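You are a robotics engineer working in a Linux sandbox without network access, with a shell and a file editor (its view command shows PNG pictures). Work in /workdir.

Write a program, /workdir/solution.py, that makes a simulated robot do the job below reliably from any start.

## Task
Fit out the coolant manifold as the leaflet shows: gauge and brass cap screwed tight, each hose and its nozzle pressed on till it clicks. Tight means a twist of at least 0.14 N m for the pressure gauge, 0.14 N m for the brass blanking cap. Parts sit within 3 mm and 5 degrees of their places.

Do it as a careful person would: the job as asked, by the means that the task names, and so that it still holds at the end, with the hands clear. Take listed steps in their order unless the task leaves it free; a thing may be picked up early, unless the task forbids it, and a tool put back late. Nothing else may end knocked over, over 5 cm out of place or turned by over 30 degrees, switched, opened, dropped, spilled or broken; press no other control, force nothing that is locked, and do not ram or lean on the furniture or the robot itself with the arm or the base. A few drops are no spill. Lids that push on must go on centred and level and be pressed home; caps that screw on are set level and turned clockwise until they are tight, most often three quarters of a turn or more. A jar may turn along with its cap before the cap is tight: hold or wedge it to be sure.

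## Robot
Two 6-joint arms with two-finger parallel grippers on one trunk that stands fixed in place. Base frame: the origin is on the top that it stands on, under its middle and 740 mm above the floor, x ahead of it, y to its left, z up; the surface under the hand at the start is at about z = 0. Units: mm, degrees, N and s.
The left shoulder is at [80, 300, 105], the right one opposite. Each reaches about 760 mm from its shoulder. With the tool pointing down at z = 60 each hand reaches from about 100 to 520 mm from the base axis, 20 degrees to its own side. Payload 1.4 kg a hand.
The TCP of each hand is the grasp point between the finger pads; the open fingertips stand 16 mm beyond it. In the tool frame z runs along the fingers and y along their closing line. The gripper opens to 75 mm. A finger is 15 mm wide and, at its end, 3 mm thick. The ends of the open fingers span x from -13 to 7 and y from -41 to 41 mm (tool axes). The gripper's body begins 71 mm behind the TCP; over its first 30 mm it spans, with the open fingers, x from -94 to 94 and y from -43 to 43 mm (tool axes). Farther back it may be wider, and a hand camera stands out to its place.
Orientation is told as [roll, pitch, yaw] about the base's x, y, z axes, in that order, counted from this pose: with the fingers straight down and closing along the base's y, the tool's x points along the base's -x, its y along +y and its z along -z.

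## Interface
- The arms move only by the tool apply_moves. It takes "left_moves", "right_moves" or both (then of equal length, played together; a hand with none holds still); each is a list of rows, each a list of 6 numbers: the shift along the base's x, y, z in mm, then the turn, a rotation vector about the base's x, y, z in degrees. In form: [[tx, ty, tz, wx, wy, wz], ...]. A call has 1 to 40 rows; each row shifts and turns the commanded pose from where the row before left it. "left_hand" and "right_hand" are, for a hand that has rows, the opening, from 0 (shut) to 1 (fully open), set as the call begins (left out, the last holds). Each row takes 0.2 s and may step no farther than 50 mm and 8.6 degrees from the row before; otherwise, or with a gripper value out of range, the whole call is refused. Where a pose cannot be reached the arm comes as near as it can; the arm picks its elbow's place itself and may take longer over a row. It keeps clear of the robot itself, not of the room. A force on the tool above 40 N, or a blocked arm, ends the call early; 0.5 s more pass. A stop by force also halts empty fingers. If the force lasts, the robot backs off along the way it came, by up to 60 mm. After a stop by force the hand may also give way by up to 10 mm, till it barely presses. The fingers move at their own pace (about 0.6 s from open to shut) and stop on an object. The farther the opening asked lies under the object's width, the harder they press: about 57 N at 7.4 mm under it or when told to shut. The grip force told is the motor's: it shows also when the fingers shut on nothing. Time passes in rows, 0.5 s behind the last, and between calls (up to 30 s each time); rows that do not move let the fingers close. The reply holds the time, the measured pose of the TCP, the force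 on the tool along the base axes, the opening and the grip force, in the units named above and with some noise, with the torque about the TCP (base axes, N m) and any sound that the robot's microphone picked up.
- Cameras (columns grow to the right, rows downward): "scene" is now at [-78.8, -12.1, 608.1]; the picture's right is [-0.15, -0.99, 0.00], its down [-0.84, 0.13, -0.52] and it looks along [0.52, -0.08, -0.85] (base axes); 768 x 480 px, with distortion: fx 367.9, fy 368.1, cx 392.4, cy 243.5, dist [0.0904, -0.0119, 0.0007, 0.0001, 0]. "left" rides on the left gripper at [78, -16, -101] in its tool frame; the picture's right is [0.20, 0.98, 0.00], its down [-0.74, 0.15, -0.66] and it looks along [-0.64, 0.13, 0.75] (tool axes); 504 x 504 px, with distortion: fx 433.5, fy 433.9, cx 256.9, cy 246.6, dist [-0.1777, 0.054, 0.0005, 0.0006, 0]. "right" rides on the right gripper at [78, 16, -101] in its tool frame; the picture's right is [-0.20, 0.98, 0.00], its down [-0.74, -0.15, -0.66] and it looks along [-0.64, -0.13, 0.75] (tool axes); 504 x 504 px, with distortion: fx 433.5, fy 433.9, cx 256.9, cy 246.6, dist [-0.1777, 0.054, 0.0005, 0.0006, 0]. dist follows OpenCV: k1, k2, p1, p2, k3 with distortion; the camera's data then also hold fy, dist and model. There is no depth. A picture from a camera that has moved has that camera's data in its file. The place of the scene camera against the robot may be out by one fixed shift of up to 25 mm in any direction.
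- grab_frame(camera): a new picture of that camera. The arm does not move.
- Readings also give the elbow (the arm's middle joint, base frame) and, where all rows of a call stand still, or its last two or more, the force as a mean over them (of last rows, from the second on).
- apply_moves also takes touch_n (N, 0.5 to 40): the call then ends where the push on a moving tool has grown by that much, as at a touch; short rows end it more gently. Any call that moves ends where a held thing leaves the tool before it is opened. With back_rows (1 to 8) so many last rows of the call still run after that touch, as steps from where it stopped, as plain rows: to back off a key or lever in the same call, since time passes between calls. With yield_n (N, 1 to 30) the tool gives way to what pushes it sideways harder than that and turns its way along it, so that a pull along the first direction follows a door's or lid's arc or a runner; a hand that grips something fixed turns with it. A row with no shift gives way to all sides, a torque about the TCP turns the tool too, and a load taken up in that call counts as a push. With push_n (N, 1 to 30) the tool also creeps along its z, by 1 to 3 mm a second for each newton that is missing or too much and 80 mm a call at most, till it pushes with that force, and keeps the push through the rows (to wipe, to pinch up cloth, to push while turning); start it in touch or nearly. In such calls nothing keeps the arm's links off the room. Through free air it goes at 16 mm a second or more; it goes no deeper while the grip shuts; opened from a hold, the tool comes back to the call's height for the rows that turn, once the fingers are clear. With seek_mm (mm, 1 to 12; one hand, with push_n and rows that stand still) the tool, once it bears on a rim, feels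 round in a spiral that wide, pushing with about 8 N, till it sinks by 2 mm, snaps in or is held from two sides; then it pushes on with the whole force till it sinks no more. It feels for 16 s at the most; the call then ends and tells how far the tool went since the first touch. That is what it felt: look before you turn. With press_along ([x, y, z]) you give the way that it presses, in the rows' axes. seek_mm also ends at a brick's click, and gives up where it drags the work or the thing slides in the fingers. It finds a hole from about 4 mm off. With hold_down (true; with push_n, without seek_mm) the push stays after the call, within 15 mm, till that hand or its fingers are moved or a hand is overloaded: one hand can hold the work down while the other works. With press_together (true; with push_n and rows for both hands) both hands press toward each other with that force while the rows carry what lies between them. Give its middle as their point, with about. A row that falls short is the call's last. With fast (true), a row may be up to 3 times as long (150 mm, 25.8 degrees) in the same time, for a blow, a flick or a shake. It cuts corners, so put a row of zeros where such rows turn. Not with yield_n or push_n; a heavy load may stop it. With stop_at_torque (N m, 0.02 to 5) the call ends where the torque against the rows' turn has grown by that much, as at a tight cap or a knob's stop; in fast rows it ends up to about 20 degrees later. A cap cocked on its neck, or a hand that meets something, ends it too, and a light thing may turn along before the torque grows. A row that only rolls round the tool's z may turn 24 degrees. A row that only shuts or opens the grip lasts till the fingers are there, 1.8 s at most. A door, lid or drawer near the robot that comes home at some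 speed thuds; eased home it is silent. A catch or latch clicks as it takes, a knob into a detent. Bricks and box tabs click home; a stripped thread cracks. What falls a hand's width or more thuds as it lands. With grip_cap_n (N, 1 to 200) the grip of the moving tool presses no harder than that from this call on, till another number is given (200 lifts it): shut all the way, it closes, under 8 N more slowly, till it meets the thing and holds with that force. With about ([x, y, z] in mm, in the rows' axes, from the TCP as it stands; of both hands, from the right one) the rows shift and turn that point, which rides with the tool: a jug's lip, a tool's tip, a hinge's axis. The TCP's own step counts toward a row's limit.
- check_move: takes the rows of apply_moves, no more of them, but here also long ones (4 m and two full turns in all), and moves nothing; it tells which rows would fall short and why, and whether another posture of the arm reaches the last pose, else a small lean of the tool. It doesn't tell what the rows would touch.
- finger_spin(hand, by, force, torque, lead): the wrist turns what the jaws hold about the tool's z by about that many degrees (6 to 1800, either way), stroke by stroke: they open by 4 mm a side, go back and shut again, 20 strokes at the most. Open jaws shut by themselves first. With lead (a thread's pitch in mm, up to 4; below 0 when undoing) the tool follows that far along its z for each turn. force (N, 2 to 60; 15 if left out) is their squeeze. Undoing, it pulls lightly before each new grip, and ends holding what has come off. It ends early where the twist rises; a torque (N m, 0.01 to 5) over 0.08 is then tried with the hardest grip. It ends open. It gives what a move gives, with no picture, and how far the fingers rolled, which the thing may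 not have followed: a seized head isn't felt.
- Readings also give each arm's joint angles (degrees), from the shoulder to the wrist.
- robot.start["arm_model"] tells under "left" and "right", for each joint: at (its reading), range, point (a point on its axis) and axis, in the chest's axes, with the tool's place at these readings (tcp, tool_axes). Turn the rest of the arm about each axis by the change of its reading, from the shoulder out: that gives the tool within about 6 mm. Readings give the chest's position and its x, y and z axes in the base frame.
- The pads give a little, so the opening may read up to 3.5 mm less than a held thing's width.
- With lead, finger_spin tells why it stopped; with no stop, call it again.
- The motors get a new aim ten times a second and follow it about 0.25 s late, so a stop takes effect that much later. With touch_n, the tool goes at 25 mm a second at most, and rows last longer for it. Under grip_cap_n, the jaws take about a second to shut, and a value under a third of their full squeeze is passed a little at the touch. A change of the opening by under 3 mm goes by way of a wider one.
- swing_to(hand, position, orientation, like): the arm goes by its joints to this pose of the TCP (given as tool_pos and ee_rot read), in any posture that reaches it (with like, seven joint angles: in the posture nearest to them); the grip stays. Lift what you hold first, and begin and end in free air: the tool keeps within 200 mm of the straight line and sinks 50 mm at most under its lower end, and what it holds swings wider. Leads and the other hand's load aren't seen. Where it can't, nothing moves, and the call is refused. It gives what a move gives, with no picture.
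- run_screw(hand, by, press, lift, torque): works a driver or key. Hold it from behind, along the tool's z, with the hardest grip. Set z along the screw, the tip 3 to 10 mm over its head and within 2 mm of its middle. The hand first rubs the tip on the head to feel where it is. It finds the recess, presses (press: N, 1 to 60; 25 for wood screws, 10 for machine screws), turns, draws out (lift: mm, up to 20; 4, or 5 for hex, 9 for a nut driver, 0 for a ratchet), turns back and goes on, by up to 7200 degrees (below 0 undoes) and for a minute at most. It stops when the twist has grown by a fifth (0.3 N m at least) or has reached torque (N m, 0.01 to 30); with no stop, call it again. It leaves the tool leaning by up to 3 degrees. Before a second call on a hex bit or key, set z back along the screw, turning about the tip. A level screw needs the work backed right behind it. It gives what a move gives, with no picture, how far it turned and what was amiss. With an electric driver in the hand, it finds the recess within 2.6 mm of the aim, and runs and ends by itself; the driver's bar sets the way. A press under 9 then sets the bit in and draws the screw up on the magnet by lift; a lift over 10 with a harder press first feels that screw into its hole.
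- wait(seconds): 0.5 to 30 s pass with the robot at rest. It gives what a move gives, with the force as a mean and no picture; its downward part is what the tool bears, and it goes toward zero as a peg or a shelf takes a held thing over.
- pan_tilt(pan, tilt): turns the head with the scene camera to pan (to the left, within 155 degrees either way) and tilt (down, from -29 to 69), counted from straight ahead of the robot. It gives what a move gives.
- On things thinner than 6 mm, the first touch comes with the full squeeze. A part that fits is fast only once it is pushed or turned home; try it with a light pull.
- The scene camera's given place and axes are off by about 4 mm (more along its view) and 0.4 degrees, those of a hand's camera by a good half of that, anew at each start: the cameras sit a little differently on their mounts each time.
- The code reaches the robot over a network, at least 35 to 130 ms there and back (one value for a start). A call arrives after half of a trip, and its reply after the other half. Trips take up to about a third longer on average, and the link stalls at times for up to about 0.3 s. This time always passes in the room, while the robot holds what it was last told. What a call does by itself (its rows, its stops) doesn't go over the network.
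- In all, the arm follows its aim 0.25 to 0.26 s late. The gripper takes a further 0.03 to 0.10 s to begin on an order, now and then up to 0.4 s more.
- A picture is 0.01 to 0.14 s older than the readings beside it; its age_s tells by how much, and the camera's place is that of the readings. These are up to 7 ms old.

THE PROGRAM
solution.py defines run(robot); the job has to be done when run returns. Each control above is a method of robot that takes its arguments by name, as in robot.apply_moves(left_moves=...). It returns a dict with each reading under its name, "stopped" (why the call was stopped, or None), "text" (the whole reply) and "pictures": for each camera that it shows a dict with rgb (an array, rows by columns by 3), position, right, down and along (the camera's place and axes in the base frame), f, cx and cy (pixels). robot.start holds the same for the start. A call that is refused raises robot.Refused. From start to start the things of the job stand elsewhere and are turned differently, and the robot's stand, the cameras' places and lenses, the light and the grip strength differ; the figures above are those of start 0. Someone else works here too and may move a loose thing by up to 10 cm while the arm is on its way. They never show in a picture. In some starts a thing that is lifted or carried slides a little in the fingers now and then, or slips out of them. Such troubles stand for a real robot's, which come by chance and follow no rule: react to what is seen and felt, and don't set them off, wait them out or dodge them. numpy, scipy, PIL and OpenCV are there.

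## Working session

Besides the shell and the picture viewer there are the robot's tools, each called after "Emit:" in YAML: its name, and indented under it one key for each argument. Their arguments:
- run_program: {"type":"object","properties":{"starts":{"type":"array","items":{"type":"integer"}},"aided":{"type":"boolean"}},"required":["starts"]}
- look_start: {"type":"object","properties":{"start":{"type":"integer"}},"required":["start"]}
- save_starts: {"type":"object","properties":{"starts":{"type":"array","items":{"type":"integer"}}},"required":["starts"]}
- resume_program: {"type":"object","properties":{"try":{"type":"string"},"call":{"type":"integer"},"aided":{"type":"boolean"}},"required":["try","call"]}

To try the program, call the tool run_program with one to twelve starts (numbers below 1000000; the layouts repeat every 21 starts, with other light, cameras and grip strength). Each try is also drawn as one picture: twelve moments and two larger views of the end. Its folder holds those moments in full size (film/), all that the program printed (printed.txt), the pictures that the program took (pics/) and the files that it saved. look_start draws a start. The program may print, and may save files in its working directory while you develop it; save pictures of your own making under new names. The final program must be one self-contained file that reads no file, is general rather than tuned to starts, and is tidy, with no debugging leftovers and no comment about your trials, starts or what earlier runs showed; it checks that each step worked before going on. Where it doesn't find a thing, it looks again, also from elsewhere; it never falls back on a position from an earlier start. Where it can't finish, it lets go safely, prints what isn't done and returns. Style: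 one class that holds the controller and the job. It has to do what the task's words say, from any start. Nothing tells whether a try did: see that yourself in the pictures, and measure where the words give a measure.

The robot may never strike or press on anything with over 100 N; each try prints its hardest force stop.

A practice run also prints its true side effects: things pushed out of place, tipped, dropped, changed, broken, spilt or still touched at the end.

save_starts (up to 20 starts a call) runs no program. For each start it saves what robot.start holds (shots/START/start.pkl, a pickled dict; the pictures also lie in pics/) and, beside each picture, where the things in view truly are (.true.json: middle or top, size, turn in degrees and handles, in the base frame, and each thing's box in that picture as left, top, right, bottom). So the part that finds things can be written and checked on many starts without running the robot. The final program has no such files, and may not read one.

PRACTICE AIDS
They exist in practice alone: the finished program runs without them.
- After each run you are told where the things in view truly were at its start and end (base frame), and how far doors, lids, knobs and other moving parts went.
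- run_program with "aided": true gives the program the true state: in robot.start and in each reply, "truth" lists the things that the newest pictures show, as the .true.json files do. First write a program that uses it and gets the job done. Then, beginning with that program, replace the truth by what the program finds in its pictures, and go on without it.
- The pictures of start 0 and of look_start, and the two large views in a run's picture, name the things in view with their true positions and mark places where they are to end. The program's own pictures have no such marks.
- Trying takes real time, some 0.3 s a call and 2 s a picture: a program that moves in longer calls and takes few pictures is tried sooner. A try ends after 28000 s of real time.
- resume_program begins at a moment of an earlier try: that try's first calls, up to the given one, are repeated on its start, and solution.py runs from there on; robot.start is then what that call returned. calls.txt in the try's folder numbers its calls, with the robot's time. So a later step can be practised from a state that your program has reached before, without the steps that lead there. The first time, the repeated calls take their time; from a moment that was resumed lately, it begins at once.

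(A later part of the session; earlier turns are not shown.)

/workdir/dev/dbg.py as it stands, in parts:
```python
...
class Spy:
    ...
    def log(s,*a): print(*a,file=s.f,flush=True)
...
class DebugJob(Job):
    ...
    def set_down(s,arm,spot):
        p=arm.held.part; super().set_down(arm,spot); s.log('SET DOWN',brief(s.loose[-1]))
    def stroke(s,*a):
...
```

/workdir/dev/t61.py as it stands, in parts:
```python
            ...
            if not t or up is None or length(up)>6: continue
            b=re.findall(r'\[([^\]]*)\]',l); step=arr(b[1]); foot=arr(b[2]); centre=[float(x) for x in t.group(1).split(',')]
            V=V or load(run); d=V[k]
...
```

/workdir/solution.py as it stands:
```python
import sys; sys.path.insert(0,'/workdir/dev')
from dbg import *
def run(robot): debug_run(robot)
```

```bash
cd /workdir; grep -n "left the tool" runs/040_start68/log.txt | head; awk 'NR>=150 && NR<=520' runs/040_start68/log.txt | grep -v "^   spot\|^   loose" | cut -c1-230 | sed -n 1,30p; echo ......; grep " check " runs/040_start68/log.txt | cut -c1-260 | sed 's/^[0-9]* //' | sed 's/[0-9.]\+/N/g' | sort | uniq -c | sort -rn | head
```

```text
159:STOPPED stopped in row 16 (right hand): the held thing left the tool; the commanded pose is now the measured one
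160:  139 r 26  t 263.6 p [-101.9  -35.    72.6] up [10.6  5.4] F [0.5 0.  0.5] M [0.0, -0.01, 0.01] o 0.3 38.8 ['stopped in row 16 (right hand): the held thing left the tool; the comm']
161:SETBACK Setback('the move was stopped: stopped in row 16 (right hand): the held thing left the tool; the commanded pose is now the measured one')
   again [-0.1  0.   0.3  0.3 -0.1  0. ] [-172.   116.     0.3]
  133 r 2 {'touch_n': 9} t 254.3 p [-171.6  113.5   20.9] F [ 0.  -2.6 -0.1] M [-0.01, -0.03, 0.01] o 43.7 0.0 
  134 r 1 {'right_hand': 0.0} t 256.0 p [-171.4  113.5   20.1] F [-0.5 -0.2  0.1] M [-0.02, 0.01, -0.01] o 24.8 50.3 
   grasped lean 0 h 11
  135 r 2  t 257.0 p [-171.7  111.5   32.1] up [-0.2  0.2] F [ 0.7  0.3 -1.6] M [0.05, -0.05, 0.02] o 25.8 0.5 
  136 r 6  t 258.7 p [-170.9  114.2   60.2] up [-0.3  0.1] F [-0.7 -0.  -0.6] M [0.01, 0.02, -0.02] o 24.4 50.1 
137 view 21 right - 
   SLID 20 0.59 19 35 35 [-0.1  7.6  2.1] [-0.4  7.7  0. ] foot [-171.7  116.1   32.7] ('true', [118.0, -107.0, 40.0], 1, -83.0)
   stroke (np.float64(340.0), np.float64(100.0))
STOPPED stopped in row 16 (right hand): the held thing left the tool; the commanded pose is now the measured one
  139 r 26  t 263.6 p [-101.9  -35.    72.6] up [10.6  5.4] F [0.5 0.  0.5] M [0.0, -0.01, 0.01] o 0.3 38.8 ['stopped in row 16 (right hand): the held thing left the tool; the comm']
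SETBACK Setback('the move was stopped: stopped in row 16 (right hand): the held thing left the tool; the commanded pose is now the measured one')
STATE st139.pkl call 139
  140 r 1 {'right_hand': 0.58} t 264.6 p [-101.7  -34.9   73.1] F [-1.4 -0.5 -0.8] M [0.0, -0.01, 0.0] o 43.8 0.1 
  141 r 8  t 266.8 p [-96.  -30.9 111.8] F [ 0.8  0.5 -0.2] M [-0.01, -0.02, 0.01] o 43.8 0.0 
==== LOCATE brass blanking cap
STATE st141.pkl call 141
  143 r 21  t 271.7 p [ 37.5 -77.6 454.3] F [-0.4 -0.4 -2.2] M [-0.03, -0.03, 0.0] o 43.8 0.0 
144 scene 22
   found show(77,-130|0.7) wide(56,33|0.7) wide(57,107|0.6) shor(152,288|0.7) long(50,187|0.7) shor(141,190|0.9)
  146 r 14  t 276.2 p [-66.2 141.9 464.4] F [-0.3 -0.4 -1. ] M [0.01, -0.04, 0.03] o 43.8 0.0 
147 scene 23
   found show(77,-130|0.7) wide(56,33|0.7) wide(57,107|0.6) shor(152,288|0.7) long(77,188|0.7) shor(38,186|0.8) shor~89(165,192|0.7)
  149 r 17  t 281.4 p [ -63.7 -299.6  456.2] F [0.8 0.4 0. ] M [0.0, 0.0, -0.02] o 43.8 0.0 
150 scene 24
   found show(77,-130|0.7) wide(56,33|0.7) wide(57,107|0.6) shor(152,288|0.7) long(83,187|0.7) shor(40,187|0.8)
  152 r 18  t 286.8 p [-113.7  -86.4   74.4] F [ 1.8 -1.2  0. ] M [-0.03, 0.02, 0.02] o 43.8 0.0 
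153 view 25 right - 
   found bras~14(-211,-31|1.3) bras~89(-12,-78|1.3)
  155 r 15  t 291.0 p [-75.  -59.6 107. ] F [-0.8  0.2 -1. ] M [-0.04, -0.01, 0.0] o 43.8 0.1 
......
     34 check left hand would fall short: row N, N, N, N (row N: the arm would meet the robot's body; short by N mm and N degrees; no clear posture reaches the last pose from here)
     28 check left hand would fall short: row N, N, N (row N: the arm would meet the robot's body; short by N mm and N degrees; no clear posture reaches the last pose from here)
     23 check left hand would fall short: row N, N, N, N, N, N (row N: the arm would meet the other arm; short by N mm and N degrees; another posture of the arm reaches the last pose)
     19 check left hand would fall short: row N, N, N, N, N (row N: the arm would meet the robot's body; short by N mm and N degrees; no clear posture reaches the last pose from here)
     17 check left hand would fall short: row N, N, N, N, N (row N: the arm would meet the other arm; short by N mm and N degrees; another posture of the arm reaches the last pose)
     16 check left hand would fall short: row N, N, N, N, N, N, N (row N: the arm would meet the other arm; short by N mm and N degrees; another posture of the arm reaches the last pose)
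     15 check left hand would fall short: row N, N, N, N (row N: the arm would meet the other arm; short by N mm and N degrees; another posture of the arm reaches the last pose)
     14 check left hand would fall short: row N, N, N, N, N, N, N, N (row N: the arm would meet the other arm; short by N mm and N degrees; another posture of the arm reaches the last pose)
     14 check left hand would fall short: row N, N (row N: the arm would meet the robot's body; short by N mm and N degrees; no clear posture reaches the last pose from here)
      9 check left hand would fall short: row N, N, N, N, N, N (row N: the arm would meet the robot's body; short by N mm and N degrees; no clear posture reaches the last pose from here)
```

View /workdir/runs/040_start68/film.png

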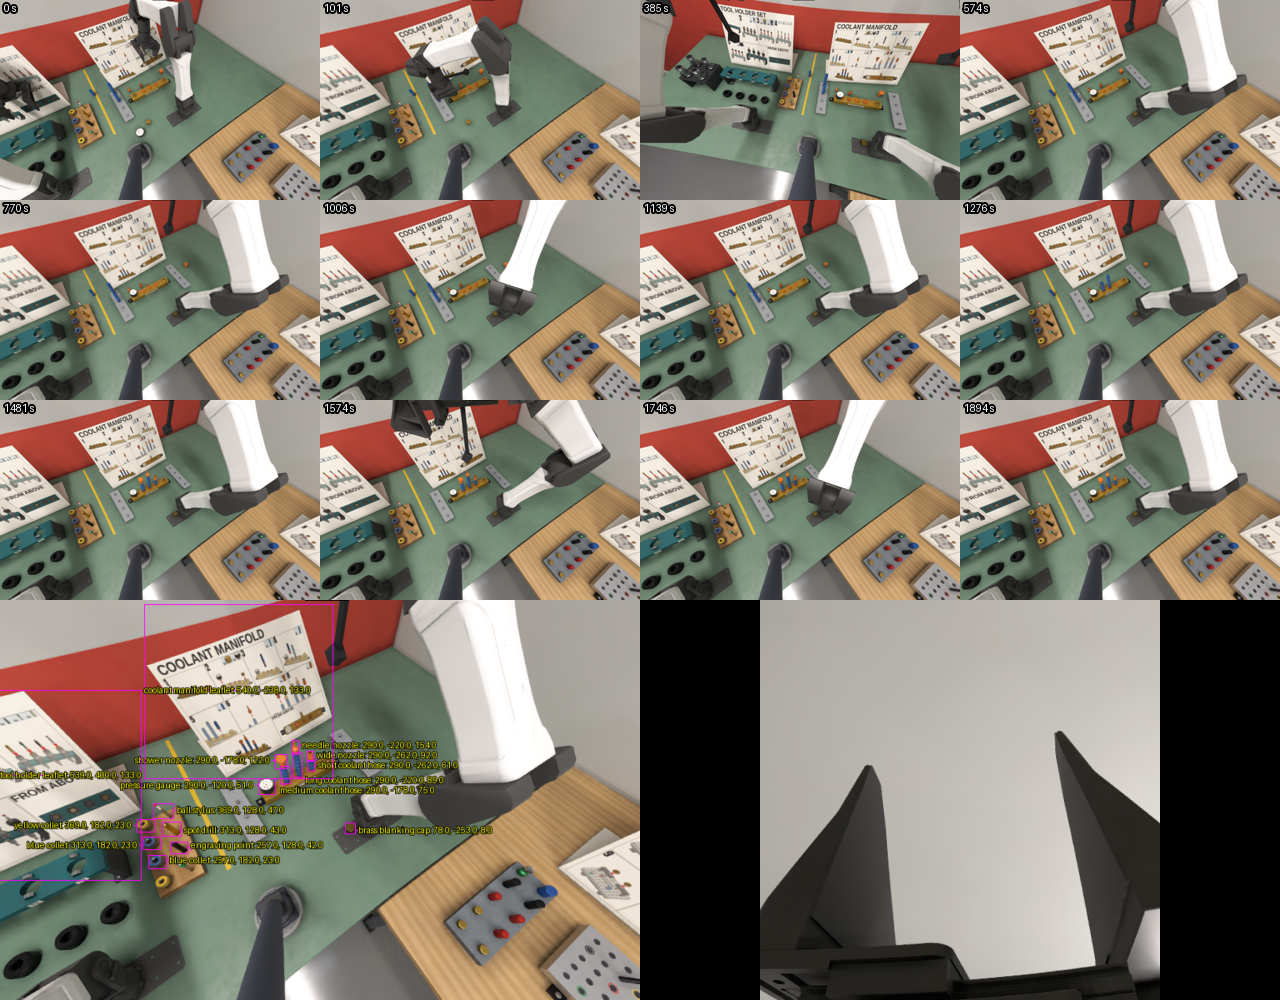

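```bash
cd /workdir; cat dev/slips.py; cat > dev/t70.py <<'E'
import glob,re
for f in sorted(glob.glob('/workdir/runs/0[234]*_start*/log.txt')):
    L=open(f).read().split('\n'); part=None; ev=[]; carrying=False
    if 'chaos' in open(f.replace('log.txt','solution.py')).read(): continue
    for l in L:
        if l.startswith('==== LOCATE'): part=l[12:]
        if l.strip().startswith('grasped'): ev=[]; carrying=True; g=l.strip()
        if 'SLID' in l or 'EASED' in l:
            m=re.findall(r'\[([^\]]*)\]',l); ev.append(l.split()[0]+'['+m[1]+']')
        m=re.search(r' o ([\d.]+) ([\d.]+)',l)
        if m and carrying and ' up ' in l and float(m.group(2))<20 and '_hand' not in l: ev.append('weak')
        if l.startswith('SETBACK') and ('left the tool' in l or 'slipped' in l):
            print(f.split('/')[3],part,g,ev,'OUT'); ev=[]; carrying=False
        elif carrying and (l.startswith(('TIGHT','SET DOWN','PRESENT'))):
            if any('SLID' in e for e in ev): print('     ',f.split('/')[3],part,g,ev,'ok')
            carrying=False
E
python3 dev/t70.py | cut -c1-200 | tail -90
```

```text
import glob,re,sys
for f in sorted(glob.glob(f'/workdir/runs/{sys.argv[1]}*/log.txt')):
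    L=open(f).read().split('\n'); g=None; part=''; out=[]; n=0; t=0
    for i,l in enumerate(L):
        if 'LOCATE' in l: part=l.split()[2]
        m=re.search(r' t ([\d.]+) p \[(.*?)\]',l)
        if m: t=float(m.group(1)); p=m.group(2)
        if 'grasped' in l or "_hand': 0.0}" in l: n+='grasped' in l; g=t; done=False
        if g and not done and ('left the tool' in l or 'slipped out' in l): out.append(f'#{n} {part} OUT +{t-g:.1f}s z{float(p.split()[2]):.0f}'); done=True
        if 'SLID' in l and g: out.append(f'#{n} {part} slid +{t-g:.1f}s')
    if out: print(f.split('/')[3],n,'|',' ; '.join(out)[:330])Traceback (most recent call last):
  File "/workdir/dev/t70.py", line 13, in <module>
    print(f.split('/')[3],part,g,ev,'OUT'); ev=[]; carrying=False
                               ^
NameError: name 'g' is not defined
```

```bash
cd /workdir; cat dev/src/c_things.py
```

```text
# ---------------------------------------------------------------- the things

def hose_profile(joints):
    ribs = [(radius, 14 * i + z) for i in range(joints) for radius, z in ((8.1, 0), (8.45, 8.5), (5, 13.6))]
    head = (8.1, 0), (8.4, 6), (8.1, 14), (4.4, 14.8), (5.5, 16.7), (5.8, 18.6), (5.5, 20.5), (4.3, 22.4)
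    return ribs + [(radius, 14 * joints + z) for radius, z in head]


def falls(profile):
    """For each whole degree of tilt: the height of a part's foot when it touches the bench, and the tilt it falls to."""
    tilts, (radii, heights) = np.arange(181), profile.T
    sine, cosine = np.sin(np.radians(tilts)), np.cos(np.radians(tilts))
    foot = (np.outer(sine, radii) - np.outer(cosine, heights)).max(1)
    shell = length(np.diff(profile, axis=0)) * (radii[1:] + radii[:-1])
    energy = foot + cosine * np.average((heights[1:] + heights[:-1]) / 2, weights=shell)
    lower = tilts - 1 + np.lib.stride_tricks.sliding_window_view(np.r_[np.inf, energy, np.inf], 3).argmin(1)
    for _ in range(8):
        lower = lower[lower]
    return foot, lower


def make_part(name, colour, profile, seat, hold, base=None):
    """A turned part: its outline as (radius, height) from the foot up, its foot's place when fitted,
    the heights between which it may be pinched, and the part that it goes on."""
    profile = np.array(profile, float)
    foot, falls_to = falls(profile)
    return Bag(name=name, colour=colour, profile=profile, radius=profile[:, 0].max(), height=profile[-1, 1],
               foot=foot, falls_to=falls_to, seat=np.array([0, *seat], float), hold=hold, base=base,
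               threaded=colour not in ("blue", "orange"))


GAUGE = make_part("pressure gauge", "white", [(9.5, 0), (9.5, 13.9), (20, 14), (20, 34)], (100, 34), (24, 26))
FALLEN_GAUGE = Bag(**vars(GAUGE))  # known by its whole outline, as its dial may not show
CAP = make_part("brass blanking cap", "warm", [(12.85, 0), (12.85, 14.9), (11.8, 16)], (-100, 34), (9, 11))
LONG_HOSE = make_part("long hose", "blue", hose_profile(6), (0, 36), (28, 55))
MEDIUM_HOSE = make_part("medium hose", "blue", hose_profile(4), (42, 36), (26, 48))
SHORT_HOSE = make_part("short hose", "blue", hose_profile(2), (-42, 36), (22, 32))
NEEDLE = make_part("needle nozzle", "orange", [(8.1, 0), (8.5, 13), (2.95, 19), (1.95, 40)],
                   (0, 134), (8, 10), LONG_HOSE)
SHOWER = make_part("shower nozzle", "orange", [(8.1, 0), (8.5, 11), (6, 16), (13, 23), (13, 31), (12.3, 32)],
                   (42, 106), (26, 28), MEDIUM_HOSE)
WIDE = make_part("wide nozzle", "orange", [(8.1, 0), (8.45, 13), (6.9, 18), (6.2, 27), (5.2, 28)],
                 (-42, 78), (8, 10), SHORT_HOSE)
PARTS = [GAUGE, CAP, LONG_HOSE, MEDIUM_HOSE, SHORT_HOSE, NEEDLE, SHOWER, WIDE]
OVERLAP = 8.5  # how far a fitted part reaches down over its spigot, nipple or hose
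PITCH = 1.5
DIAL_RADIUS = 17.85
MANIFOLD = np.array([19.83, 121.7, 30.])
SPIGOTS = np.array([[0, y, 45.] for y in (-42, 0, 42)])
NIPPLES = np.array([[0, y, 41.45] for y in (-100, 100)])

SPIGOT_BLOCKS = [(spigot[:2], (10, 10), spigot[2]) for spigot in SPIGOTS]
MANIFOLD_BLOCKS = [((0, 0), MANIFOLD[:2], 30), ((0, 0), (12, 140), 8), ((33, 0), (15, 7), 22), *SPIGOT_BLOCKS,
                   *((nipple[:2], (7, 7), nipple[2]) for nipple in NIPPLES)]
```

```bash
cd /workdir; sed -i 's/part=None; ev=\[\]/part=None; g=None; ev=[]/' dev/t70.py; python3 dev/t70.py | cut -c1-200 | tail -90
```

```text
025_start3 needle nozzle None ['SLID[-0.1  1.3  2.9]'] OUT
025_start5 short hose None ['SLID[-0.1  2.6  0.6]'] OUT
025_start5 shower nozzle None [] OUT
      028_start11 shower nozzle grasped lean 46 h 28 ['SLID[ 2.6 -2.4  9.4]', 'SLID[-2.4  2.5 -7.1]', 'SLID[ 0.6 -0.7 -0.1]'] ok
      028_start11 wide nozzle grasped lean 5 h 10 ['SLID[ 2.5 -3.7  2.3]', 'SLID[0.5 0.4 5.3]'] ok
028_start13 needle nozzle grasped lean -100 h 9 [] OUT
      028_start13 needle nozzle grasped lean 129 h 6 ['SLID[1.5 2.6 9.7]'] ok
      028_start13 needle nozzle grasped lean 120 h 7 ['SLID[0.4 3.  0.7]'] ok
      028_start13 needle nozzle grasped lean 129 h 6 ['SLID[-0.7  0.2 15.8]'] ok
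      028_start13 needle nozzle grasped lean 75 h 8 ['SLID[-1.   2.5 -1.2]'] ok
028_start13 needle nozzle grasped lean 88 h 8 [] OUT
      028_start18 brass blanking cap grasped lean 0 h 11 ['SLID[-1.9  1.7 -1.6]', 'weak', 'weak', 'weak', 'weak', 'weak', 'weak', 'weak', 'weak', 'weak', 'weak', 'weak', 'weak', 'weak', 'weak', 'weak'
      028_start19 brass blanking cap grasped lean 9 h 11 ['SLID[-3.4  9.4 -1.4]', 'SLID[-2.8  2.   2.8]'] ok
      028_start2 needle nozzle grasped lean -36 h 13 ['SLID[0.9 1.9 8.6]'] ok
      028_start2 wide nozzle grasped lean -18 h 12 ['SLID[ 0.9 -2.4 -0.6]'] ok
      028_start3 shower nozzle grasped lean 45 h 26 ['SLID[-1.8  5.2  4.9]'] ok
      029_start10 medium hose grasped lean 54 h 43 ['SLID[-0.   1.1  2.7]'] ok
      029_start10 wide nozzle grasped lean 42 h 13 ['SLID[-2.   4.2  2.3]'] ok
      029_start14 wide nozzle grasped lean 43 h 13 ['SLID[ 1.8 -4.9 -3.1]'] ok
029_start15 pressure gauge grasped lean 0 h 26 [] OUT
      029_start15 needle nozzle grasped lean 23 h 14 ['SLID[0.8 0.7 2.7]'] ok
      029_start17 shower nozzle grasped lean 45 h 28 ['SLID[-1.4  4.3  4.2]'] ok
      029_start20 medium hose grasped lean 55 h 37 ['SLID[-2.9  0.8  3.1]'] ok
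      029_start8 long hose grasped lean 52 h 55 ['SLID[ 4.2 -4.9  5.6]', 'SLID[-2.6  4.9 -5.3]'] ok
      029_start9 shower nozzle grasped lean 44 h 28 ['SLID[0.8 0.1 5. ]'] ok
      030_start11 brass blanking cap grasped lean 25 h 13 ['SLID[0.1 0.4 1.9]'] ok
      031_start1 pressure gauge grasped lean 0 h 26 ['weak', 'SLID[-1.8  8.5  0.1]', 'weak', 'weak', 'weak', 'weak', 'weak', 'weak', 'weak', 'weak', 'weak', 'weak', 'weak', 'weak', 'weak', 'weak', 'we
031_start1 brass blanking cap grasped lean 30 h 14 [] OUT
031_start1 brass blanking cap grasped lean -180 h 5 [] OUT
031_start1 brass blanking cap grasped lean 178 h 5 [] OUT
      031_start13 brass blanking cap grasped lean 0 h 11 ['SLID[0.2 0.5 8.5]', 'weak', 'weak', 'weak', 'weak', 'weak', 'weak', 'weak', 'weak', 'weak', 'weak', 'weak', 'weak', 'weak', 'weak', 'weak', '
      031_start13 short hose grasped lean 47 h 33 ['SLID[-0.   0.8  2.1]'] ok
031_start13 needle nozzle grasped lean 84 h 8 [] OUT
      031_start13 needle nozzle grasped lean 27 h 10 ['SLID[-4.1  6.4  0. ]'] ok
      031_start14 needle nozzle grasped lean 22 h 13 ['SLID[-0.7  0.5 -3.6]'] ok
      031_start14 wide nozzle grasped lean 44 h 13 ['SLID[ 0.5 -0.2 -1.4]'] ok
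      031_start17 shower nozzle grasped lean 45 h 28 ['SLID[ 0.7 -1.   1.9]', 'SLID[-0.2  0.2 -0.4]'] ok
      031_start19 wide nozzle grasped lean 31 h 13 ['SLID[-1.7  2.3 -2.9]'] ok
      031_start4 brass blanking cap grasped lean -21 h 13 ['SLID[-6.1  3.4 -8.8]', 'SLID[ -2.4  -1.7 -12.5]'] ok
      031_start6 brass blanking cap grasped lean 0 h 11 ['SLID[ 1.2 -0.1  8. ]', 'weak', 'weak', 'weak', 'weak', 'weak', 'weak', 'weak', 'weak', 'weak', 'weak', 'weak', 'weak', 'weak', 'weak', 'weak',
      034_start21 brass blanking cap grasped lean 0 h 11 ['SLID[ 0.6 -0.7  8.7]', 'weak', 'weak', 'weak', 'weak', 'weak', 'weak', 'weak', 'weak', 'weak', 'weak', 'weak', 'weak', 'weak', 'weak', 'weak'
      034_start21 shower nozzle grasped lean 52 h 26 ['SLID[ 1.5 -3.  -1. ]'] ok
      034_start21 wide nozzle grasped lean 42 h 10 ['SLID[-1.8  2.5 -2.2]'] ok
034_start22 pressure gauge grasped lean 0 h 26 [] OUT
034_start22 pressure gauge grasped lean 0 h 26 [] OUT
034_start22 shower nozzle grasped lean 16 h 28 [] OUT
034_start22 shower nozzle grasped lean -133 h 20 [] OUT
      034_start22 shower nozzle grasped lean -44 h 28 ['SLID[ 1.7 -2.2  0.1]'] ok
      034_start23 needle nozzle grasped lean -35 h 13 ['SLID[1.6 0.5 7.8]'] ok
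      034_start23 wide nozzle grasped lean -31 h 10 ['SLID[-1.1  3.2  3.6]'] ok
      034_start24 pressure gauge grasped lean 0 h 26 ['SLID[0.9 3.6 1.1]', 'weak', 'weak', 'weak', 'weak', 'weak', 'weak', 'weak', 'weak', 'weak', 'weak', 'weak', 'weak', 'weak', 'weak', 'weak', 'weak
      034_start24 shower nozzle grasped lean 45 h 28 ['SLID[-0.4  1.5  2.5]', 'SLID[ 0.4 -0.   1. ]'] ok
      034_start25 brass blanking cap grasped lean -22 h 13 ['SLID[ -4.9  -0.4 -14.9]'] ok
      034_start25 wide nozzle grasped lean -33 h 10 ['SLID[-0.1 -0.6  0.2]'] ok
      034_start26 shower nozzle grasped lean 42 h 26 ['SLID[0.3 0.4 3.2]'] ok
      034_start28 short hose grasped lean 40 h 32 ['SLID[-0.   0.9  2.4]'] ok
      034_start31 medium hose grasped lean 55 h 33 ['SLID[-1.2  1.7 -0.9]'] ok
      034_start38 wide nozzle grasped lean -19 h 12 ['SLID[-0.2  1.4  2.9]'] ok
038_start77 brass blanking cap grasped lean 0 h 11 [] OUT
      038_start80 shower nozzle grasped lean 44 h 26 ['SLID[-0.1  0.8  2.3]'] ok
      038_start81 brass blanking cap grasped lean -19 h 10 ['SLID[ -4.5   1.2 -13.2]', 'EASED[ 1.2  1.  -0.4]'] ok
      039_start63 long hose grasped lean 24 h 49 ['SLID[ 0.9 -3.2 -0.4]'] ok
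      039_start65 needle nozzle grasped lean -33 h 13 ['EASED[ 0.1 -0.   0. ]', 'SLID[ -1.4  -1.2 -11.4]', 'EASED[-0.5 -0.4 -0.3]'] ok
      039_start68 brass blanking cap grasped lean 0 h 11 ['SLID[0.2 3.2 9. ]', 'weak', 'weak', 'weak', 'weak', 'weak', 'weak', 'weak', 'weak', 'weak', 'weak', 'weak', 'weak', 'weak', 'weak', 'weak', '
      039_start68 medium hose grasped lean 55 h 42 ['SLID[0.7 0.8 2.4]'] ok
      039_start82 short hose grasped lean -45 h 32 ['SLID[3.2 8.  9.8]'] ok
040_start68 brass blanking cap grasped lean 0 h 11 ['weak', 'SLID[-0.4  7.7  0. ]'] OUT
      040_start84 shower nozzle grasped lean 51 h 30 ['SLID[ 0.4 -0.5 -0. ]'] ok
040_start85 medium hose grasped lean 44 h 46 [] OUT
040_start90 wide nozzle grasped lean 42 h 13 [] OUT
```

```bash
cd /workdir/dev; cat src/a_head.py src/b_geom.py
```

```text
"""Fits out the coolant manifold: gauge, blanking cap, three hoses and their nozzles.

All places are kept in the manifold's frame (mm, degrees): origin on the bench under its middle,
x towards its back, y towards the gauge end, z up. The joint readings are too coarse for the fits,
so every hand picture that shows the manifold also refines a calibration of that arm.
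"""
from contextlib import contextmanager, suppress
from itertools import product, takewhile
from types import SimpleNamespace as Bag

import cv2
import numpy as np
from scipy import ndimage
from scipy.spatial.transform import Rotation

X, Y, Z = np.eye(3)


# ---------------------------------------------------------------- geometry

def length(v):
    return np.linalg.norm(v, axis=-1)


def unit(v):
    return v / np.maximum(length(v)[..., None], 1e-9)


def turn(vector):
    """Rotation matrices of rotation vectors in degrees."""
    return Rotation.from_rotvec(np.reshape(vector, (-1, 3)), degrees=True).as_matrix().reshape(np.shape(vector) + (3,))


def turn_of(matrix):
    return Rotation.from_matrix(matrix.reshape(-1, 3, 3)).as_rotvec(degrees=True).reshape(matrix.shape[:-1])


def angle_between(a, b):
    return np.degrees(np.arccos(np.clip((unit(a) * unit(b)).sum(-1), -1, 1)))


def swing(a, b):
    """The smallest rotation that takes the direction a to b."""
    axis = np.cross(a, b)
    return turn(unit(axis if length(axis) > 1e-9 else np.cross(a, [0.6, 0.8, 0])) * angle_between(a, b))


def frame(rotation=np.eye(3), position=np.zeros(3)):
    """4 x 4 poses of rotations and positions, which are broadcast together."""
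    pose = np.zeros(np.broadcast_shapes(np.shape(rotation)[:-2], np.shape(position)[:-1]) + (4, 4))
    pose[..., :3, :3], pose[..., :3, 3], pose[..., 3, 3] = rotation, position, 1
    return pose


def inverse(pose):
    return np.linalg.inv(pose)


def carry(pose, points):
    return np.asarray(points, float) @ np.swapaxes(pose[..., :3, :3], -1, -2) + pose[..., None, :3, 3]


def shifted(pose, shift):
    return frame(pose[..., :3, :3], pose[..., :3, 3] + shift)


def aligned(pose, axis, position):
    """The pose with its z turned to this axis the shortest way, at this position."""
    return frame(swing(pose[:3, 2], axis) @ pose[:3, :3], position)


def nudged(pose, step):
    """The pose shifted by step[:3] and turned about its own origin by step[3:]."""
    return frame(turn(step[..., 3:]) @ pose[..., :3, :3], pose[..., :3, 3] + step[..., :3])


def step_between(start, end):
    spin = turn_of(end[..., :3, :3] @ np.swapaxes(start[..., :3, :3], -1, -2))
    return np.concatenate([end[..., :3, 3] - start[..., :3, 3], spin], -1)


def circle(count):
    angle = np.arange(count) * 2 * np.pi / count
    return np.c_[np.cos(angle), np.sin(angle), np.zeros(count)]


def ramp(value, zero, one):
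    return np.clip((value - zero) / (one - zero), 0, 1)


# ---------------------------------------------------------------- kinematics

JOINTS = [0, 1, 3, 4, 5, 6]
STRETCHED = np.array([0., 0, 90, 0, 90, 0])
STRETCHED_AXES = np.array([Z, Y, Y, Y, Z, X])
STRETCHED_TOOL = np.array([-Z, Y, X]).T
TOOL_DOWN = np.diag([-1., 1, -1])

# An arm's calibration: shift of its foot, joint offsets, sag of the pitch joints, camera mount.
FOOT, OFFSETS, SAG, MOUNT = slice(0, 3), slice(3, 9), slice(9, 12), slice(12, 18)
CALIBRATION_MEAN = np.zeros(18)
CALIBRATION_SPREAD = np.r_[15, 15, 1.5, 1.2, 1.5, 2, 3, 2, 3, .5, .5, .5, 2, 2, 2, .25, .25, .25]
PICTURE_SPREAD = np.r_[.4, .4, .4, .15, .15, .15]


def read_pose(reply, side):
    rotation = Rotation.from_euler("xyz", reply[side + "_ee_rot"], degrees=True).as_matrix()
    return frame(rotation @ TOOL_DOWN, reply[side + "_tool_pos"])


def read_camera(picture):
    u, _, v = np.linalg.svd(np.array([picture["right"], picture["down"], picture["along"]], float).T)
    return frame(u @ v, picture["position"])


def make_arm(start, side):
    """Link lengths and limits from the robot's own model, with angles counted from the stretched pose."""
    model = start["arm_model"][side]
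    at, limits, axes = (np.array(model[key], float)[JOINTS] for key in ("at", "range", "axis"))
    points = np.vstack([np.array(model["point"])[JOINTS], model["tcp"]]) + start["chest position"]
    for i in range(6):
        rotation = turn(unit(axes[i]) * (STRETCHED[i] - at[i]))
        points[i + 1:] = (points[i + 1:] - points[i]) @ rotation.T + points[i]
        axes[i + 1:] = axes[i + 1:] @ rotation.T
    sign = np.sign((axes * STRETCHED_AXES).sum(1))
    links = np.diff(points[:4, 0] + 1j * points[:4, 2])
    return Bag(side=side, root=frame(position=points[0]), links=np.r_[links, points[4, 0] - points[3, 0]],
               hand=(points[6] - [points[4, 0], *points[5, 1:]]) @ STRETCHED_TOOL,
               limits=np.sort((limits.T - STRETCHED) * sign, axis=0),
               mount=inverse(read_pose(start, side)) @ read_camera(start["pictures"][side]),
               calibration=CALIBRATION_MEAN.copy(), doubt=np.diag(CALIBRATION_SPREAD ** 2), sights=[],
               stand=frame(position=points[0]), held=None)


def link_ends(arm, joints):
    """Shoulder, elbow, wrist and swivel in the arm's upright plane, as reach + i * height."""
    pitch = np.cumsum(joints[..., :4] * [0, 1, 1, 1], -1)
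    return np.cumsum(arm.links * np.exp(-1j * np.radians(pitch)), -1)


def forward(arm, joints):
    """The tool's poses and the link ends, in the frame of the arm's root."""
    ends, heading = link_ends(arm, joints), np.radians(joints[..., :1])
    points = np.stack([ends.real * np.cos(heading), ends.real * np.sin(heading), ends.imag], -1)
    rotation = (turn(joints[..., :1] * Z) @ turn(joints[..., 1:4].sum(-1, keepdims=True) * Y)
                @ turn(joints[..., 4:5] * Z) @ turn(joints[..., 5:] * X) @ STRETCHED_TOOL)
    return frame(rotation, points[..., 3, :] + rotation @ arm.hand), points


def backward(arm, pose):
    """Joint angles, elbow up, for poses in the root's frame; nan where they are out of reach."""
    swivel = pose[..., :3, 3] - pose[..., :3, :3] @ arm.hand
    heading = np.degrees(np.arctan2(swivel[..., 1], swivel[..., 0]))
    wrist = turn(-heading[..., None] * Z) @ pose[..., :3, :3] @ STRETCHED_TOOL.T
    pitch = np.arctan2(-wrist[..., 2, 0], wrist[..., 0, 0])
    pitch = np.where(pitch < -np.pi / 2, pitch + 2 * np.pi, pitch)
    shoulder, upper, fore, last = arm.links
    span = length(swivel[..., :2]) + 1j * swivel[..., 2] - shoulder - last * np.exp(-1j * pitch)
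    cosine = (abs(span) ** 2 - abs(upper) ** 2 - abs(fore) ** 2) / (2 * abs(upper) * abs(fore))
    elbow = np.arccos(np.where(abs(cosine) < 1, cosine, np.nan)) + np.angle(fore / upper)
    lean = np.angle((upper + fore * np.exp(-1j * elbow)) * np.conj(span))
    return np.degrees(np.stack([np.radians(heading), lean, elbow, pitch - lean - elbow,
                                np.arcsin(np.clip(wrist[..., 1, 0], -1, 1)),
                                np.arctan2(-wrist[..., 1, 2], wrist[..., 1, 1])], -1))


def joint_error(arm, joints, calibration):
    """True less read joint angles: fixed offsets, and a sag that grows with each joint's lever."""
    reach = link_ends(arm, joints).real
    lever = (reach[..., 3:] - reach[..., :3]) / 300 - [1, 1, 0]
    error = np.zeros_like(joints) + calibration[OFFSETS]
    error[..., 1:4] += calibration[SAG] * lever
    return error


def placed_root(arm):
    return shifted(arm.stand, arm.calibration[FOOT])


def true_tool(arm, read_joints, calibration):
    tool = forward(arm, read_joints + joint_error(arm, read_joints, calibration))[0]
    return shifted(arm.stand @ tool, calibration[FOOT])


def true_mount(arm, calibration):
    return nudged(arm.mount, calibration[MOUNT])


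def joints_for(arm, pose):
    """The joint readings at which the tool truly has these poses."""
    joints = backward(arm, inverse(placed_root(arm)) @ pose)
    return joints - joint_error(arm, joints - arm.calibration[OFFSETS], arm.calibration)


def joint_room(arm, joints):
    """Degrees to the nearest limit, the stretched elbow included; negative where out of reach."""
    room = np.minimum(joints - arm.limits[0], arm.limits[1] - joints).min(-1)
    straight = np.degrees(np.angle(arm.links[2] / arm.links[1]))
    return np.nan_to_num(np.minimum(room, joints[..., 2] - straight - 20), nan=-90)


def camera_slopes(arm, read_joints, calibration):
    """The hand camera's poses, and how they change with each value of the calibration."""
    poses = [true_tool(arm, read_joints, tried) @ true_mount(arm, tried)
             for tried in calibration + .01 * np.eye(19, 18, -1)]
    return poses[0], np.stack([step_between(poses[0], pose) / .01 for pose in poses[1:]], -1)


def calibrate(arm, rounds):
    """Robust least squares over all sights of the manifold."""
    joints, seen, trust = (np.array(column) for column in zip(*arm.sights))
    for i in range(rounds):
        poses, slopes = camera_slopes(arm, joints, arm.calibration)
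        miss = step_between(poses, seen)
        badness = np.einsum("ni,nij,nj->n", miss, trust, miss)
        weighted = slopes.transpose(0, 2, 1) @ trust / (1 + badness * (i > 0) / 30)[:, None, None]
        arm.doubt = np.linalg.inv((weighted @ slopes).sum(0) + np.diag(CALIBRATION_SPREAD ** -2))
        pull = (CALIBRATION_MEAN - arm.calibration) / CALIBRATION_SPREAD ** 2
        arm.calibration = arm.calibration + arm.doubt @ (np.einsum("nij,nj->i", weighted, miss) + pull)
```

```bash
cd /workdir/dev; cat src/d_vision.py
```

```text
# ---------------------------------------------------------------- pictures

FAR = 5000.


def make_view(picture, pose):
    """The picture, balanced on the green of the bench, with a soft map for each colour of the job."""
    rgb = picture["rgb"].astype(np.float32)
    some = rgb[::4, ::4].reshape(-1, 3) + 4
    red, blue = np.log(some[:, 0] / some[:, 1]), np.log(some[:, 2] / some[:, 1])
    bench = (abs(red + .275) < .225) & (abs(blue + .185) < .215) & (red + blue < -.2) & (some[:, 1] > 45)
    if bench.sum() > 300:
        cast = np.exp([-.21 - np.median(red[bench]), 0, -.16 - np.median(blue[bench])])
        rgb *= (cast * 110 / np.median(some[bench, 1])).astype(np.float32)
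    soft = cv2.GaussianBlur(rgb, (0, 0), .6) + 5
    red, blue, light = np.log(soft[..., 0] / soft[..., 1]), np.log(soft[..., 2] / soft[..., 1]), np.log(soft.mean(2))
    maps = dict(bench=ramp(red, -.03, -.12) * ramp(red, -.6, -.45) * ramp(blue, .02, -.06) * ramp(blue, -.5, -.35),
                blue=ramp(blue, .12, .32) * ramp(red, -.15, -.35),
                orange=ramp(red, .28, .44) * ramp(blue, -.2, -.4), warm=ramp(red - blue, .2, .5),
                brass=ramp(blue, -.4, -.65) * ramp(red, .52, .38) * ramp(red, -.15, -.05),
                white=ramp(light, 4.5, 4.9) * ramp(abs(blue), .45, .25) * ramp(abs(red), .2, .12),
                dark=5.5 - light, light=light - 3)
    grey = ramp(red, -.17, -.09) * ramp(light, 4.75, 4.5)
    maps.update(metal=np.maximum(maps["brass"], .42 * maps["warm"]), dial=maps["white"] + .38 * ramp(light, 4.1, 4.45),
                case=np.max([maps["warm"], grey, ramp(light, 3.5, 3.25)], 0) * (1 - maps["orange"]))
    return Bag(rgb=rgb, maps=maps, pose=pose, dist=np.array(picture["dist"], float), depth=np.full_like(light, FAR),
               lens=np.array([[picture["f"], 0, picture["cx"]], [0, picture["fy"], picture["cy"]], [0, 0, 1]]))


def to_pixels(view, points):
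    """Pixels of points given in the camera's frame."""
    x, y = np.moveaxis(points[..., :2] / np.maximum(points[..., 2:], 1), -1, 0)
    k1, k2, p1, p2, k3 = view.dist
    r2 = np.minimum(x * x + y * y, 3)
    gain = 1 + r2 * (k1 + r2 * (k2 + r2 * k3))
    bent = np.stack([x * gain + 2 * p1 * x * y + p2 * (r2 + 2 * x * x),
                     y * gain + p1 * (r2 + 2 * y * y) + 2 * p2 * x * y], -1)
    return np.clip(bent * view.lens.diagonal()[:2] + view.lens[:2, 2], -5000, 5000)


def project(view, points):
    return to_pixels(view, (points - view.pose[:3, 3]) @ view.pose[:3, :3])


def at_height(view, pixels, height):
    """Where the rays through these pixels meet a level plane."""
    flat = cv2.undistortPoints(np.array(pixels, float).reshape(-1, 1, 2), view.lens, view.dist)[:, 0]
    rays = np.c_[flat, np.ones(len(flat))] @ view.pose[:3, :3].T
    return view.pose[:3, 3] + rays * (height - view.pose[2, 3]) / np.minimum(rays[:, 2:], -1e-3)


def floor_of(view, height):
    """For every fourth pixel each way, the point of a level plane that it shows."""
    pixels = np.indices(view.depth.shape)[::-1, ::4, ::4].transpose(1, 2, 0)
    return at_height(view, pixels, height).reshape(pixels.shape[:2] + (3,))


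def veil(view, balls):
    """Notes for each pixel how far the camera can see before one of these balls is in the way."""
    seen = moved(inverse(view.pose), balls)
    seen = seen[seen[:, 2] > np.maximum(seen[:, 3], length(seen[:, :2]) / 2)]
    seen = seen[np.argsort(-length(seen[:, :3]))]
    across = unit(np.cross(seen[:, :3], Y))
    rims = circle(12)[:, :2] @ np.stack([across, np.cross(unit(seen[:, :3]), across)], 1) * seen[:, None, 3:]
    view.depth[:] = FAR
    for ball, rim in zip(seen, to_pixels(view, seen[:, None, :3] + 1.04 * rims)):
        cv2.fillConvexPoly(view.depth, rim.round().astype(np.int32), float(length(ball[:3]) - ball[3] / 2))


def sample(image, pixels, outside=0):
    grid = pixels.astype(np.float32).reshape(-1, pixels.shape[-2], 2)
    if not grid.size:
        return np.zeros(pixels.shape[:-1] + image.shape[2:], np.float32)
    values = cv2.remap(image, grid, None, cv2.INTER_LINEAR, borderMode=cv2.BORDER_CONSTANT, borderValue=outside)
    return values.reshape(pixels.shape[:-1] + image.shape[2:])


def in_sight(view, points, farthest=FAR):
    distance = length(points - view.pose[:3, 3])
    return (sample(view.depth, project(view, points)) > distance) & (distance < farthest)


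# ---------------------------------------------------------------- edge models
# An edge group is (map inside, map outside or None, least contrast, rows of point + tangent + outward).

def line_edge(a, b, outward, count):
    a, b = np.array(a, float), np.array(b, float)
    points = a + (b - a) * (np.arange(count)[:, None] + .5) / count
    return np.c_[points, np.tile(unit(b - a), (count, 1)), np.tile(outward, (count, 1))]


def ring_edge(centre, radius, count):
    outward = circle(count)
    return np.c_[centre + radius * outward, np.cross(Z, outward), outward]


def prism_outline(corners, bottom, top, eye, counts):
    edges = []
    for a, b, count in zip(corners, np.roll(corners, -1, 0), counts):
        outward = unit(np.cross(b - a, Z))
        near = (eye - a) @ outward > 0
        height = Z * (bottom if near else top)
        edges.append(line_edge(a + height, b + height, outward + (-Z if near else Z), count))
    return np.vstack(edges)


def manifold_edges(eye):
    wide, long, high = MANIFOLD
    body = np.array([[-wide, -long, 0], [wide, -long, 0], [wide, long, 0], [-wide, long, 0]])
    nuts = [prism_outline(10.16 * circle(6) + spigot * Y, high, 36.85, eye, [3] * 6) for spigot in SPIGOTS]
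    bores = [ring_edge(spigot, 2.78, 12) for spigot in SPIGOTS] + [ring_edge(nipple, 3.32, 12) for nipple in NIPPLES]
    groups = [("brass", "bench", .5, prism_outline(body, 1.25, high, eye, [8, 50, 8, 50])),
              ("orange", None, .5, np.vstack(nuts)), ("dark", None, .25, np.vstack(bores))]
    if eye[0] < -60:
        label = np.array([[-wide, y, z] for y, z in ((-42.1, 8.8), (42.1, 8.8), (42.1, 21), (-42.1, 21))])
        sides = zip(label, np.roll(label, -1, 0), (-Z, Y, Z, -Y), (20, 3, 20, 3))
        groups.append(("white", "brass", .3, np.vstack([line_edge(*side) for side in sides])))
    return groups


def behind_part(part, eye, points):
    """Which points the eye cannot see for the part; all in the part's frame."""
    rays = unit(points - eye)
    nearest = ((Z * part.height / 2 - eye) * rays).sum(1)
    reach = np.hypot(part.height / 2, part.radius)
    distance = nearest[:, None] + np.linspace(-reach, reach, 60)
    probes = eye + rays[:, None] * distance[..., None]
    inside = length(probes[..., :2]) < np.interp(probes[..., 2], part.profile[:, 1], part.profile[:, 0], 0, 0)
    return inside, distance < length(points - eye)[:, None]


def part_outline(part, eye):
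    """The outline of a turned part as seen from the eye, in the part's frame."""
    profile = np.vstack([[0, 0], part.profile, [0, part.height]])
    along = np.diff(profile, axis=0)
    normals = unit(along[:, ::-1] * [1, -1])
    radial, bearing, rows = circle(40), np.arctan2(eye[1], eye[0]), []
    facing = normals[:, :1] * (radial @ eye - profile[:-1, :1]) + normals[:, 1:] * (eye[2] - profile[:-1, 1:]) > 0
    for i, (radius, height) in enumerate(part.profile):
        outward = radial[facing[i] != facing[i + 1]]
        points = radius * outward + height * Z
        tangent = np.cross(Z, outward)
        normal = unit(np.cross(tangent, points - eye))
        mean = normals[i] + normals[i + 1]
        normal *= np.sign((normal * (mean[0] * outward + mean[1] * Z)).sum(1))[:, None]
        rows.append(np.c_[points, tangent, normal])
    for (radius, height), step, normal in zip(profile, along, normals):
        cosine = (radius - normal[1] * (eye[2] - height) / max(normal[0], 1e-6)) / max(length(eye[:2]), 1e-6)
        for angle in bearing + np.arccos(cosine) * np.array([1, -1]) if abs(cosine) < 1 else ():
            outward = np.array([np.cos(angle), np.sin(angle), 0])
            foot = radius * outward + height * Z
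            rows.append(line_edge(foot, foot + step[0] * outward + step[1] * Z, normal[0] * outward + normal[1] * Z,
                                  int(length(step) / 2 + 1)))
    rows = np.vstack(rows)
    return rows[~behind_part(part, eye, rows[:, :3] + .3 * rows[:, 6:])[0].any(1)]


def part_edges(part, eye):
    dial = ("light", None, .4, ring_edge(Z * part.height, DIAL_RADIUS, 60))
    if part is FALLEN_GAUGE:
        return [("case", None, .45, part_outline(part, eye))] + [dial] * bool(unit(eye - Z * part.height)[2] > .3)
    return [dial if part is GAUGE else (part.colour, None, .45, part_outline(part, eye))]


def find_edges(view, pixels, normals, inside, outside, reach):
    """Along each normal: the offset of the strongest step out of the inside colour, and its contrast."""
    offsets = np.arange(-reach - 3, reach + 3.01, .5)
    lines = pixels[:, None] + normals[:, None] * offsets[:, None]

    def before_and_after(name):
        means = ndimage.uniform_filter1d(sample(view.maps[name], lines), 5, axis=1)
        return means[:, 2:-10], means[:, 10:-2]

    contrast = np.subtract(*before_and_after(inside))
    if outside:
        contrast = np.minimum(contrast, before_and_after(outside)[1])
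    best = np.argmax(contrast * (1 - .3 * (offsets[6:-6] / reach) ** 2), 1)
    offset, steps = offsets[6 + best], np.arange(-2.5, 2.51, .5)
    for _ in range(2):
        colours = sample(view.rgb, pixels[:, None] + normals[:, None] * (offset[:, None] + steps)[..., None])
        colours -= colours[:, -2:].mean(1, keepdims=True)
        step = colours[:, :2].mean(1, keepdims=True)
        share = np.clip((colours * step).sum(2) / ((step * step).sum(2) + 1e-3), 0, 1)
        slope = np.diff(share, axis=1).clip(max=0) ** 2 + 1e-9
        offset = offset + np.clip(slope @ (steps[1:] - .25) / slope.sum(1), -1, 1)
    return offset, contrast[np.arange(len(best)), best]


def match_edges(view, groups, in_camera, reach):
    """Model points with the pixel and normal of the edge found for each, and how many were in sight."""
    matches, shown = [np.zeros((0, 7))], 0
    for inside, outside, least, rows in groups:
        pixels, ahead, out = (to_pixels(view, carry(in_camera, rows[:, :3] + .1 * way))
                              for way in (0, rows[:, 3:6], rows[:, 6:]))
        normals = unit(ahead - pixels)[:, ::-1] * [1, -1]
        normals *= np.where(((out - pixels) * normals).sum(1) < 0, -1, 1)[:, None]
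        depth = sample(view.depth, pixels[:, None] + 4 * circle(4)[:, :2]).min(1, initial=FAR)
        clear = depth > length(carry(in_camera, rows[:, :3]))
        if clear.any():
            offset, contrast = find_edges(view, pixels[clear], normals[clear], inside, outside, reach)
            found = pixels[clear] + normals[clear] * offset[:, None]
            matches.append(np.c_[rows[clear, :3], found, normals[clear]][contrast > least])
            shown += clear.sum()
    return np.vstack(matches), shown


def fit_edges(view, edges, in_camera, pose, weight, reaches, start=None, bleed=0.):
    """Moves a pose, held to its first value by weight, till the model's edges lie on the picture's.

    in_camera(pose) places the model in the camera's frame; edges(eye) gives its edge groups.
    All edges together may seem to lie bleed pixels farther out or in than they do.
    """
    prior, pose = pose, pose if start is None else start
    nudges = .01 * np.eye(7, 6, -1)
    for reach in reaches:
        placed = in_camera(pose)
        matches, shown = match_edges(view, edges(inverse(placed)[:3, 3]), placed, reach)
        for _ in range(3):
            pixels = to_pixels(view, carry(in_camera(nudged(pose, nudges)), matches[:, :3]))
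            miss = ((pixels - matches[:, 3:5]) * matches[:, 5:]).sum(-1)
            slopes = (miss[1:] - miss[0]) / .01
            trust = 1 / (1 + (miss[0] * 4 / reach) ** 2) / max(reach / 2, 1) ** 2
            weighted = (slopes - (slopes @ trust)[:, None] * bleed ** 2 / (1 + bleed ** 2 * trust.sum())) * trust
            pull = weighted @ miss[0] + weight @ step_between(prior, pose)
            pose = nudged(pose, -np.linalg.solve(weighted @ slopes.T + weight, pull))
    hits = matches[abs(miss[0]) < 1, 3:5]
    return Bag(pose=pose, weight=weighted @ slopes.T, hits=hits, good=len(hits), share=len(hits) / max(shown, 1))


def coverage(fit):
    """How much edge a fit explains; points that crowd together count once."""
    return len(np.unique((fit.hits / 4).round(), axis=0))


def loosened(weight, spread):
    """The weight of a measurement that has this much more scatter."""
    return weight @ np.linalg.inv(np.eye(6) + np.diag(np.square(spread)) @ weight)


def aim_at_manifold(view, span):
    """The camera's pose, turned by up to span pixels so that the manifold's colours fall into place."""
    along = np.arange(-115, 116, 10.)
    clues = [([[x, y, z] for y in along for x, z in ((-14, 30), (14, 30), (-19, 5))], "brass", 1),
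             ([[x, spigot[1] + y, 37] for spigot in SPIGOTS for x in (-5, 0, 5) for y in (-5, 0, 5)], "orange", 2),
             ([[x, y, z] for y in along for x, z in ((27, 30), (-27, 0))], "brass", -1),
             ([[x, y, 30] for x in (-10, 0, 10) for y in (-130, 130)], "brass", -2)]
    steps = np.linspace(-span, span, 41)
    shifts = np.stack(np.meshgrid(steps, steps), -1).reshape(-1, 1, 2)
    tried = []
    for roll in np.linspace(-1, 1, 5) * span / 16:
        pose = view.pose @ frame(turn(roll * Z))
        scores = sum(gain * sample(view.maps[name], to_pixels(view, carry(inverse(pose), points)) + shifts).sum(1)
                     for points, name, gain in clues)
        right, down = np.degrees(shifts[scores.argmax(), 0] / view.lens[0, 0])
        tried.append((scores.max(), pose @ frame(turn([down, -right, 0]))))
    return max(tried, key=lambda entry: entry[0])[1]


def find_manifold(view):
    """The manifold's pose in a scene picture: three orange spigots in a row on a brass bar; or None."""
    labels, count = ndimage.label(view.maps["orange"] > .5)
    if count < 3:
        return None
    spots = at_height(view, np.array(ndimage.center_of_mass(labels > 0, labels, range(1, count + 1)))[:, ::-1], 38)
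    best, best_share = None, .45
    for i, j in np.argwhere(abs(length(spots[:, None] - spots) - 84) < 10):
        middle, along = (spots[i] + spots[j]) / 2 * [1, 1, 0], unit(spots[i] - spots[j])
        pose = frame(np.c_[np.cross(along, Z), along, Z], middle)
        if length(spots - middle - 38 * Z).min() < 8 and carry(inverse(pose), [view.pose[:3, 3]])[0, 0] < 0:
            top = carry(pose, [[x, y, 30] for x in (-14, 14) for y in range(-115, 116, 10)])
            share = sample(view.maps["brass"], project(view, top)).mean()
            if share > best_share:
                best, best_share = pose, share
    return best
```

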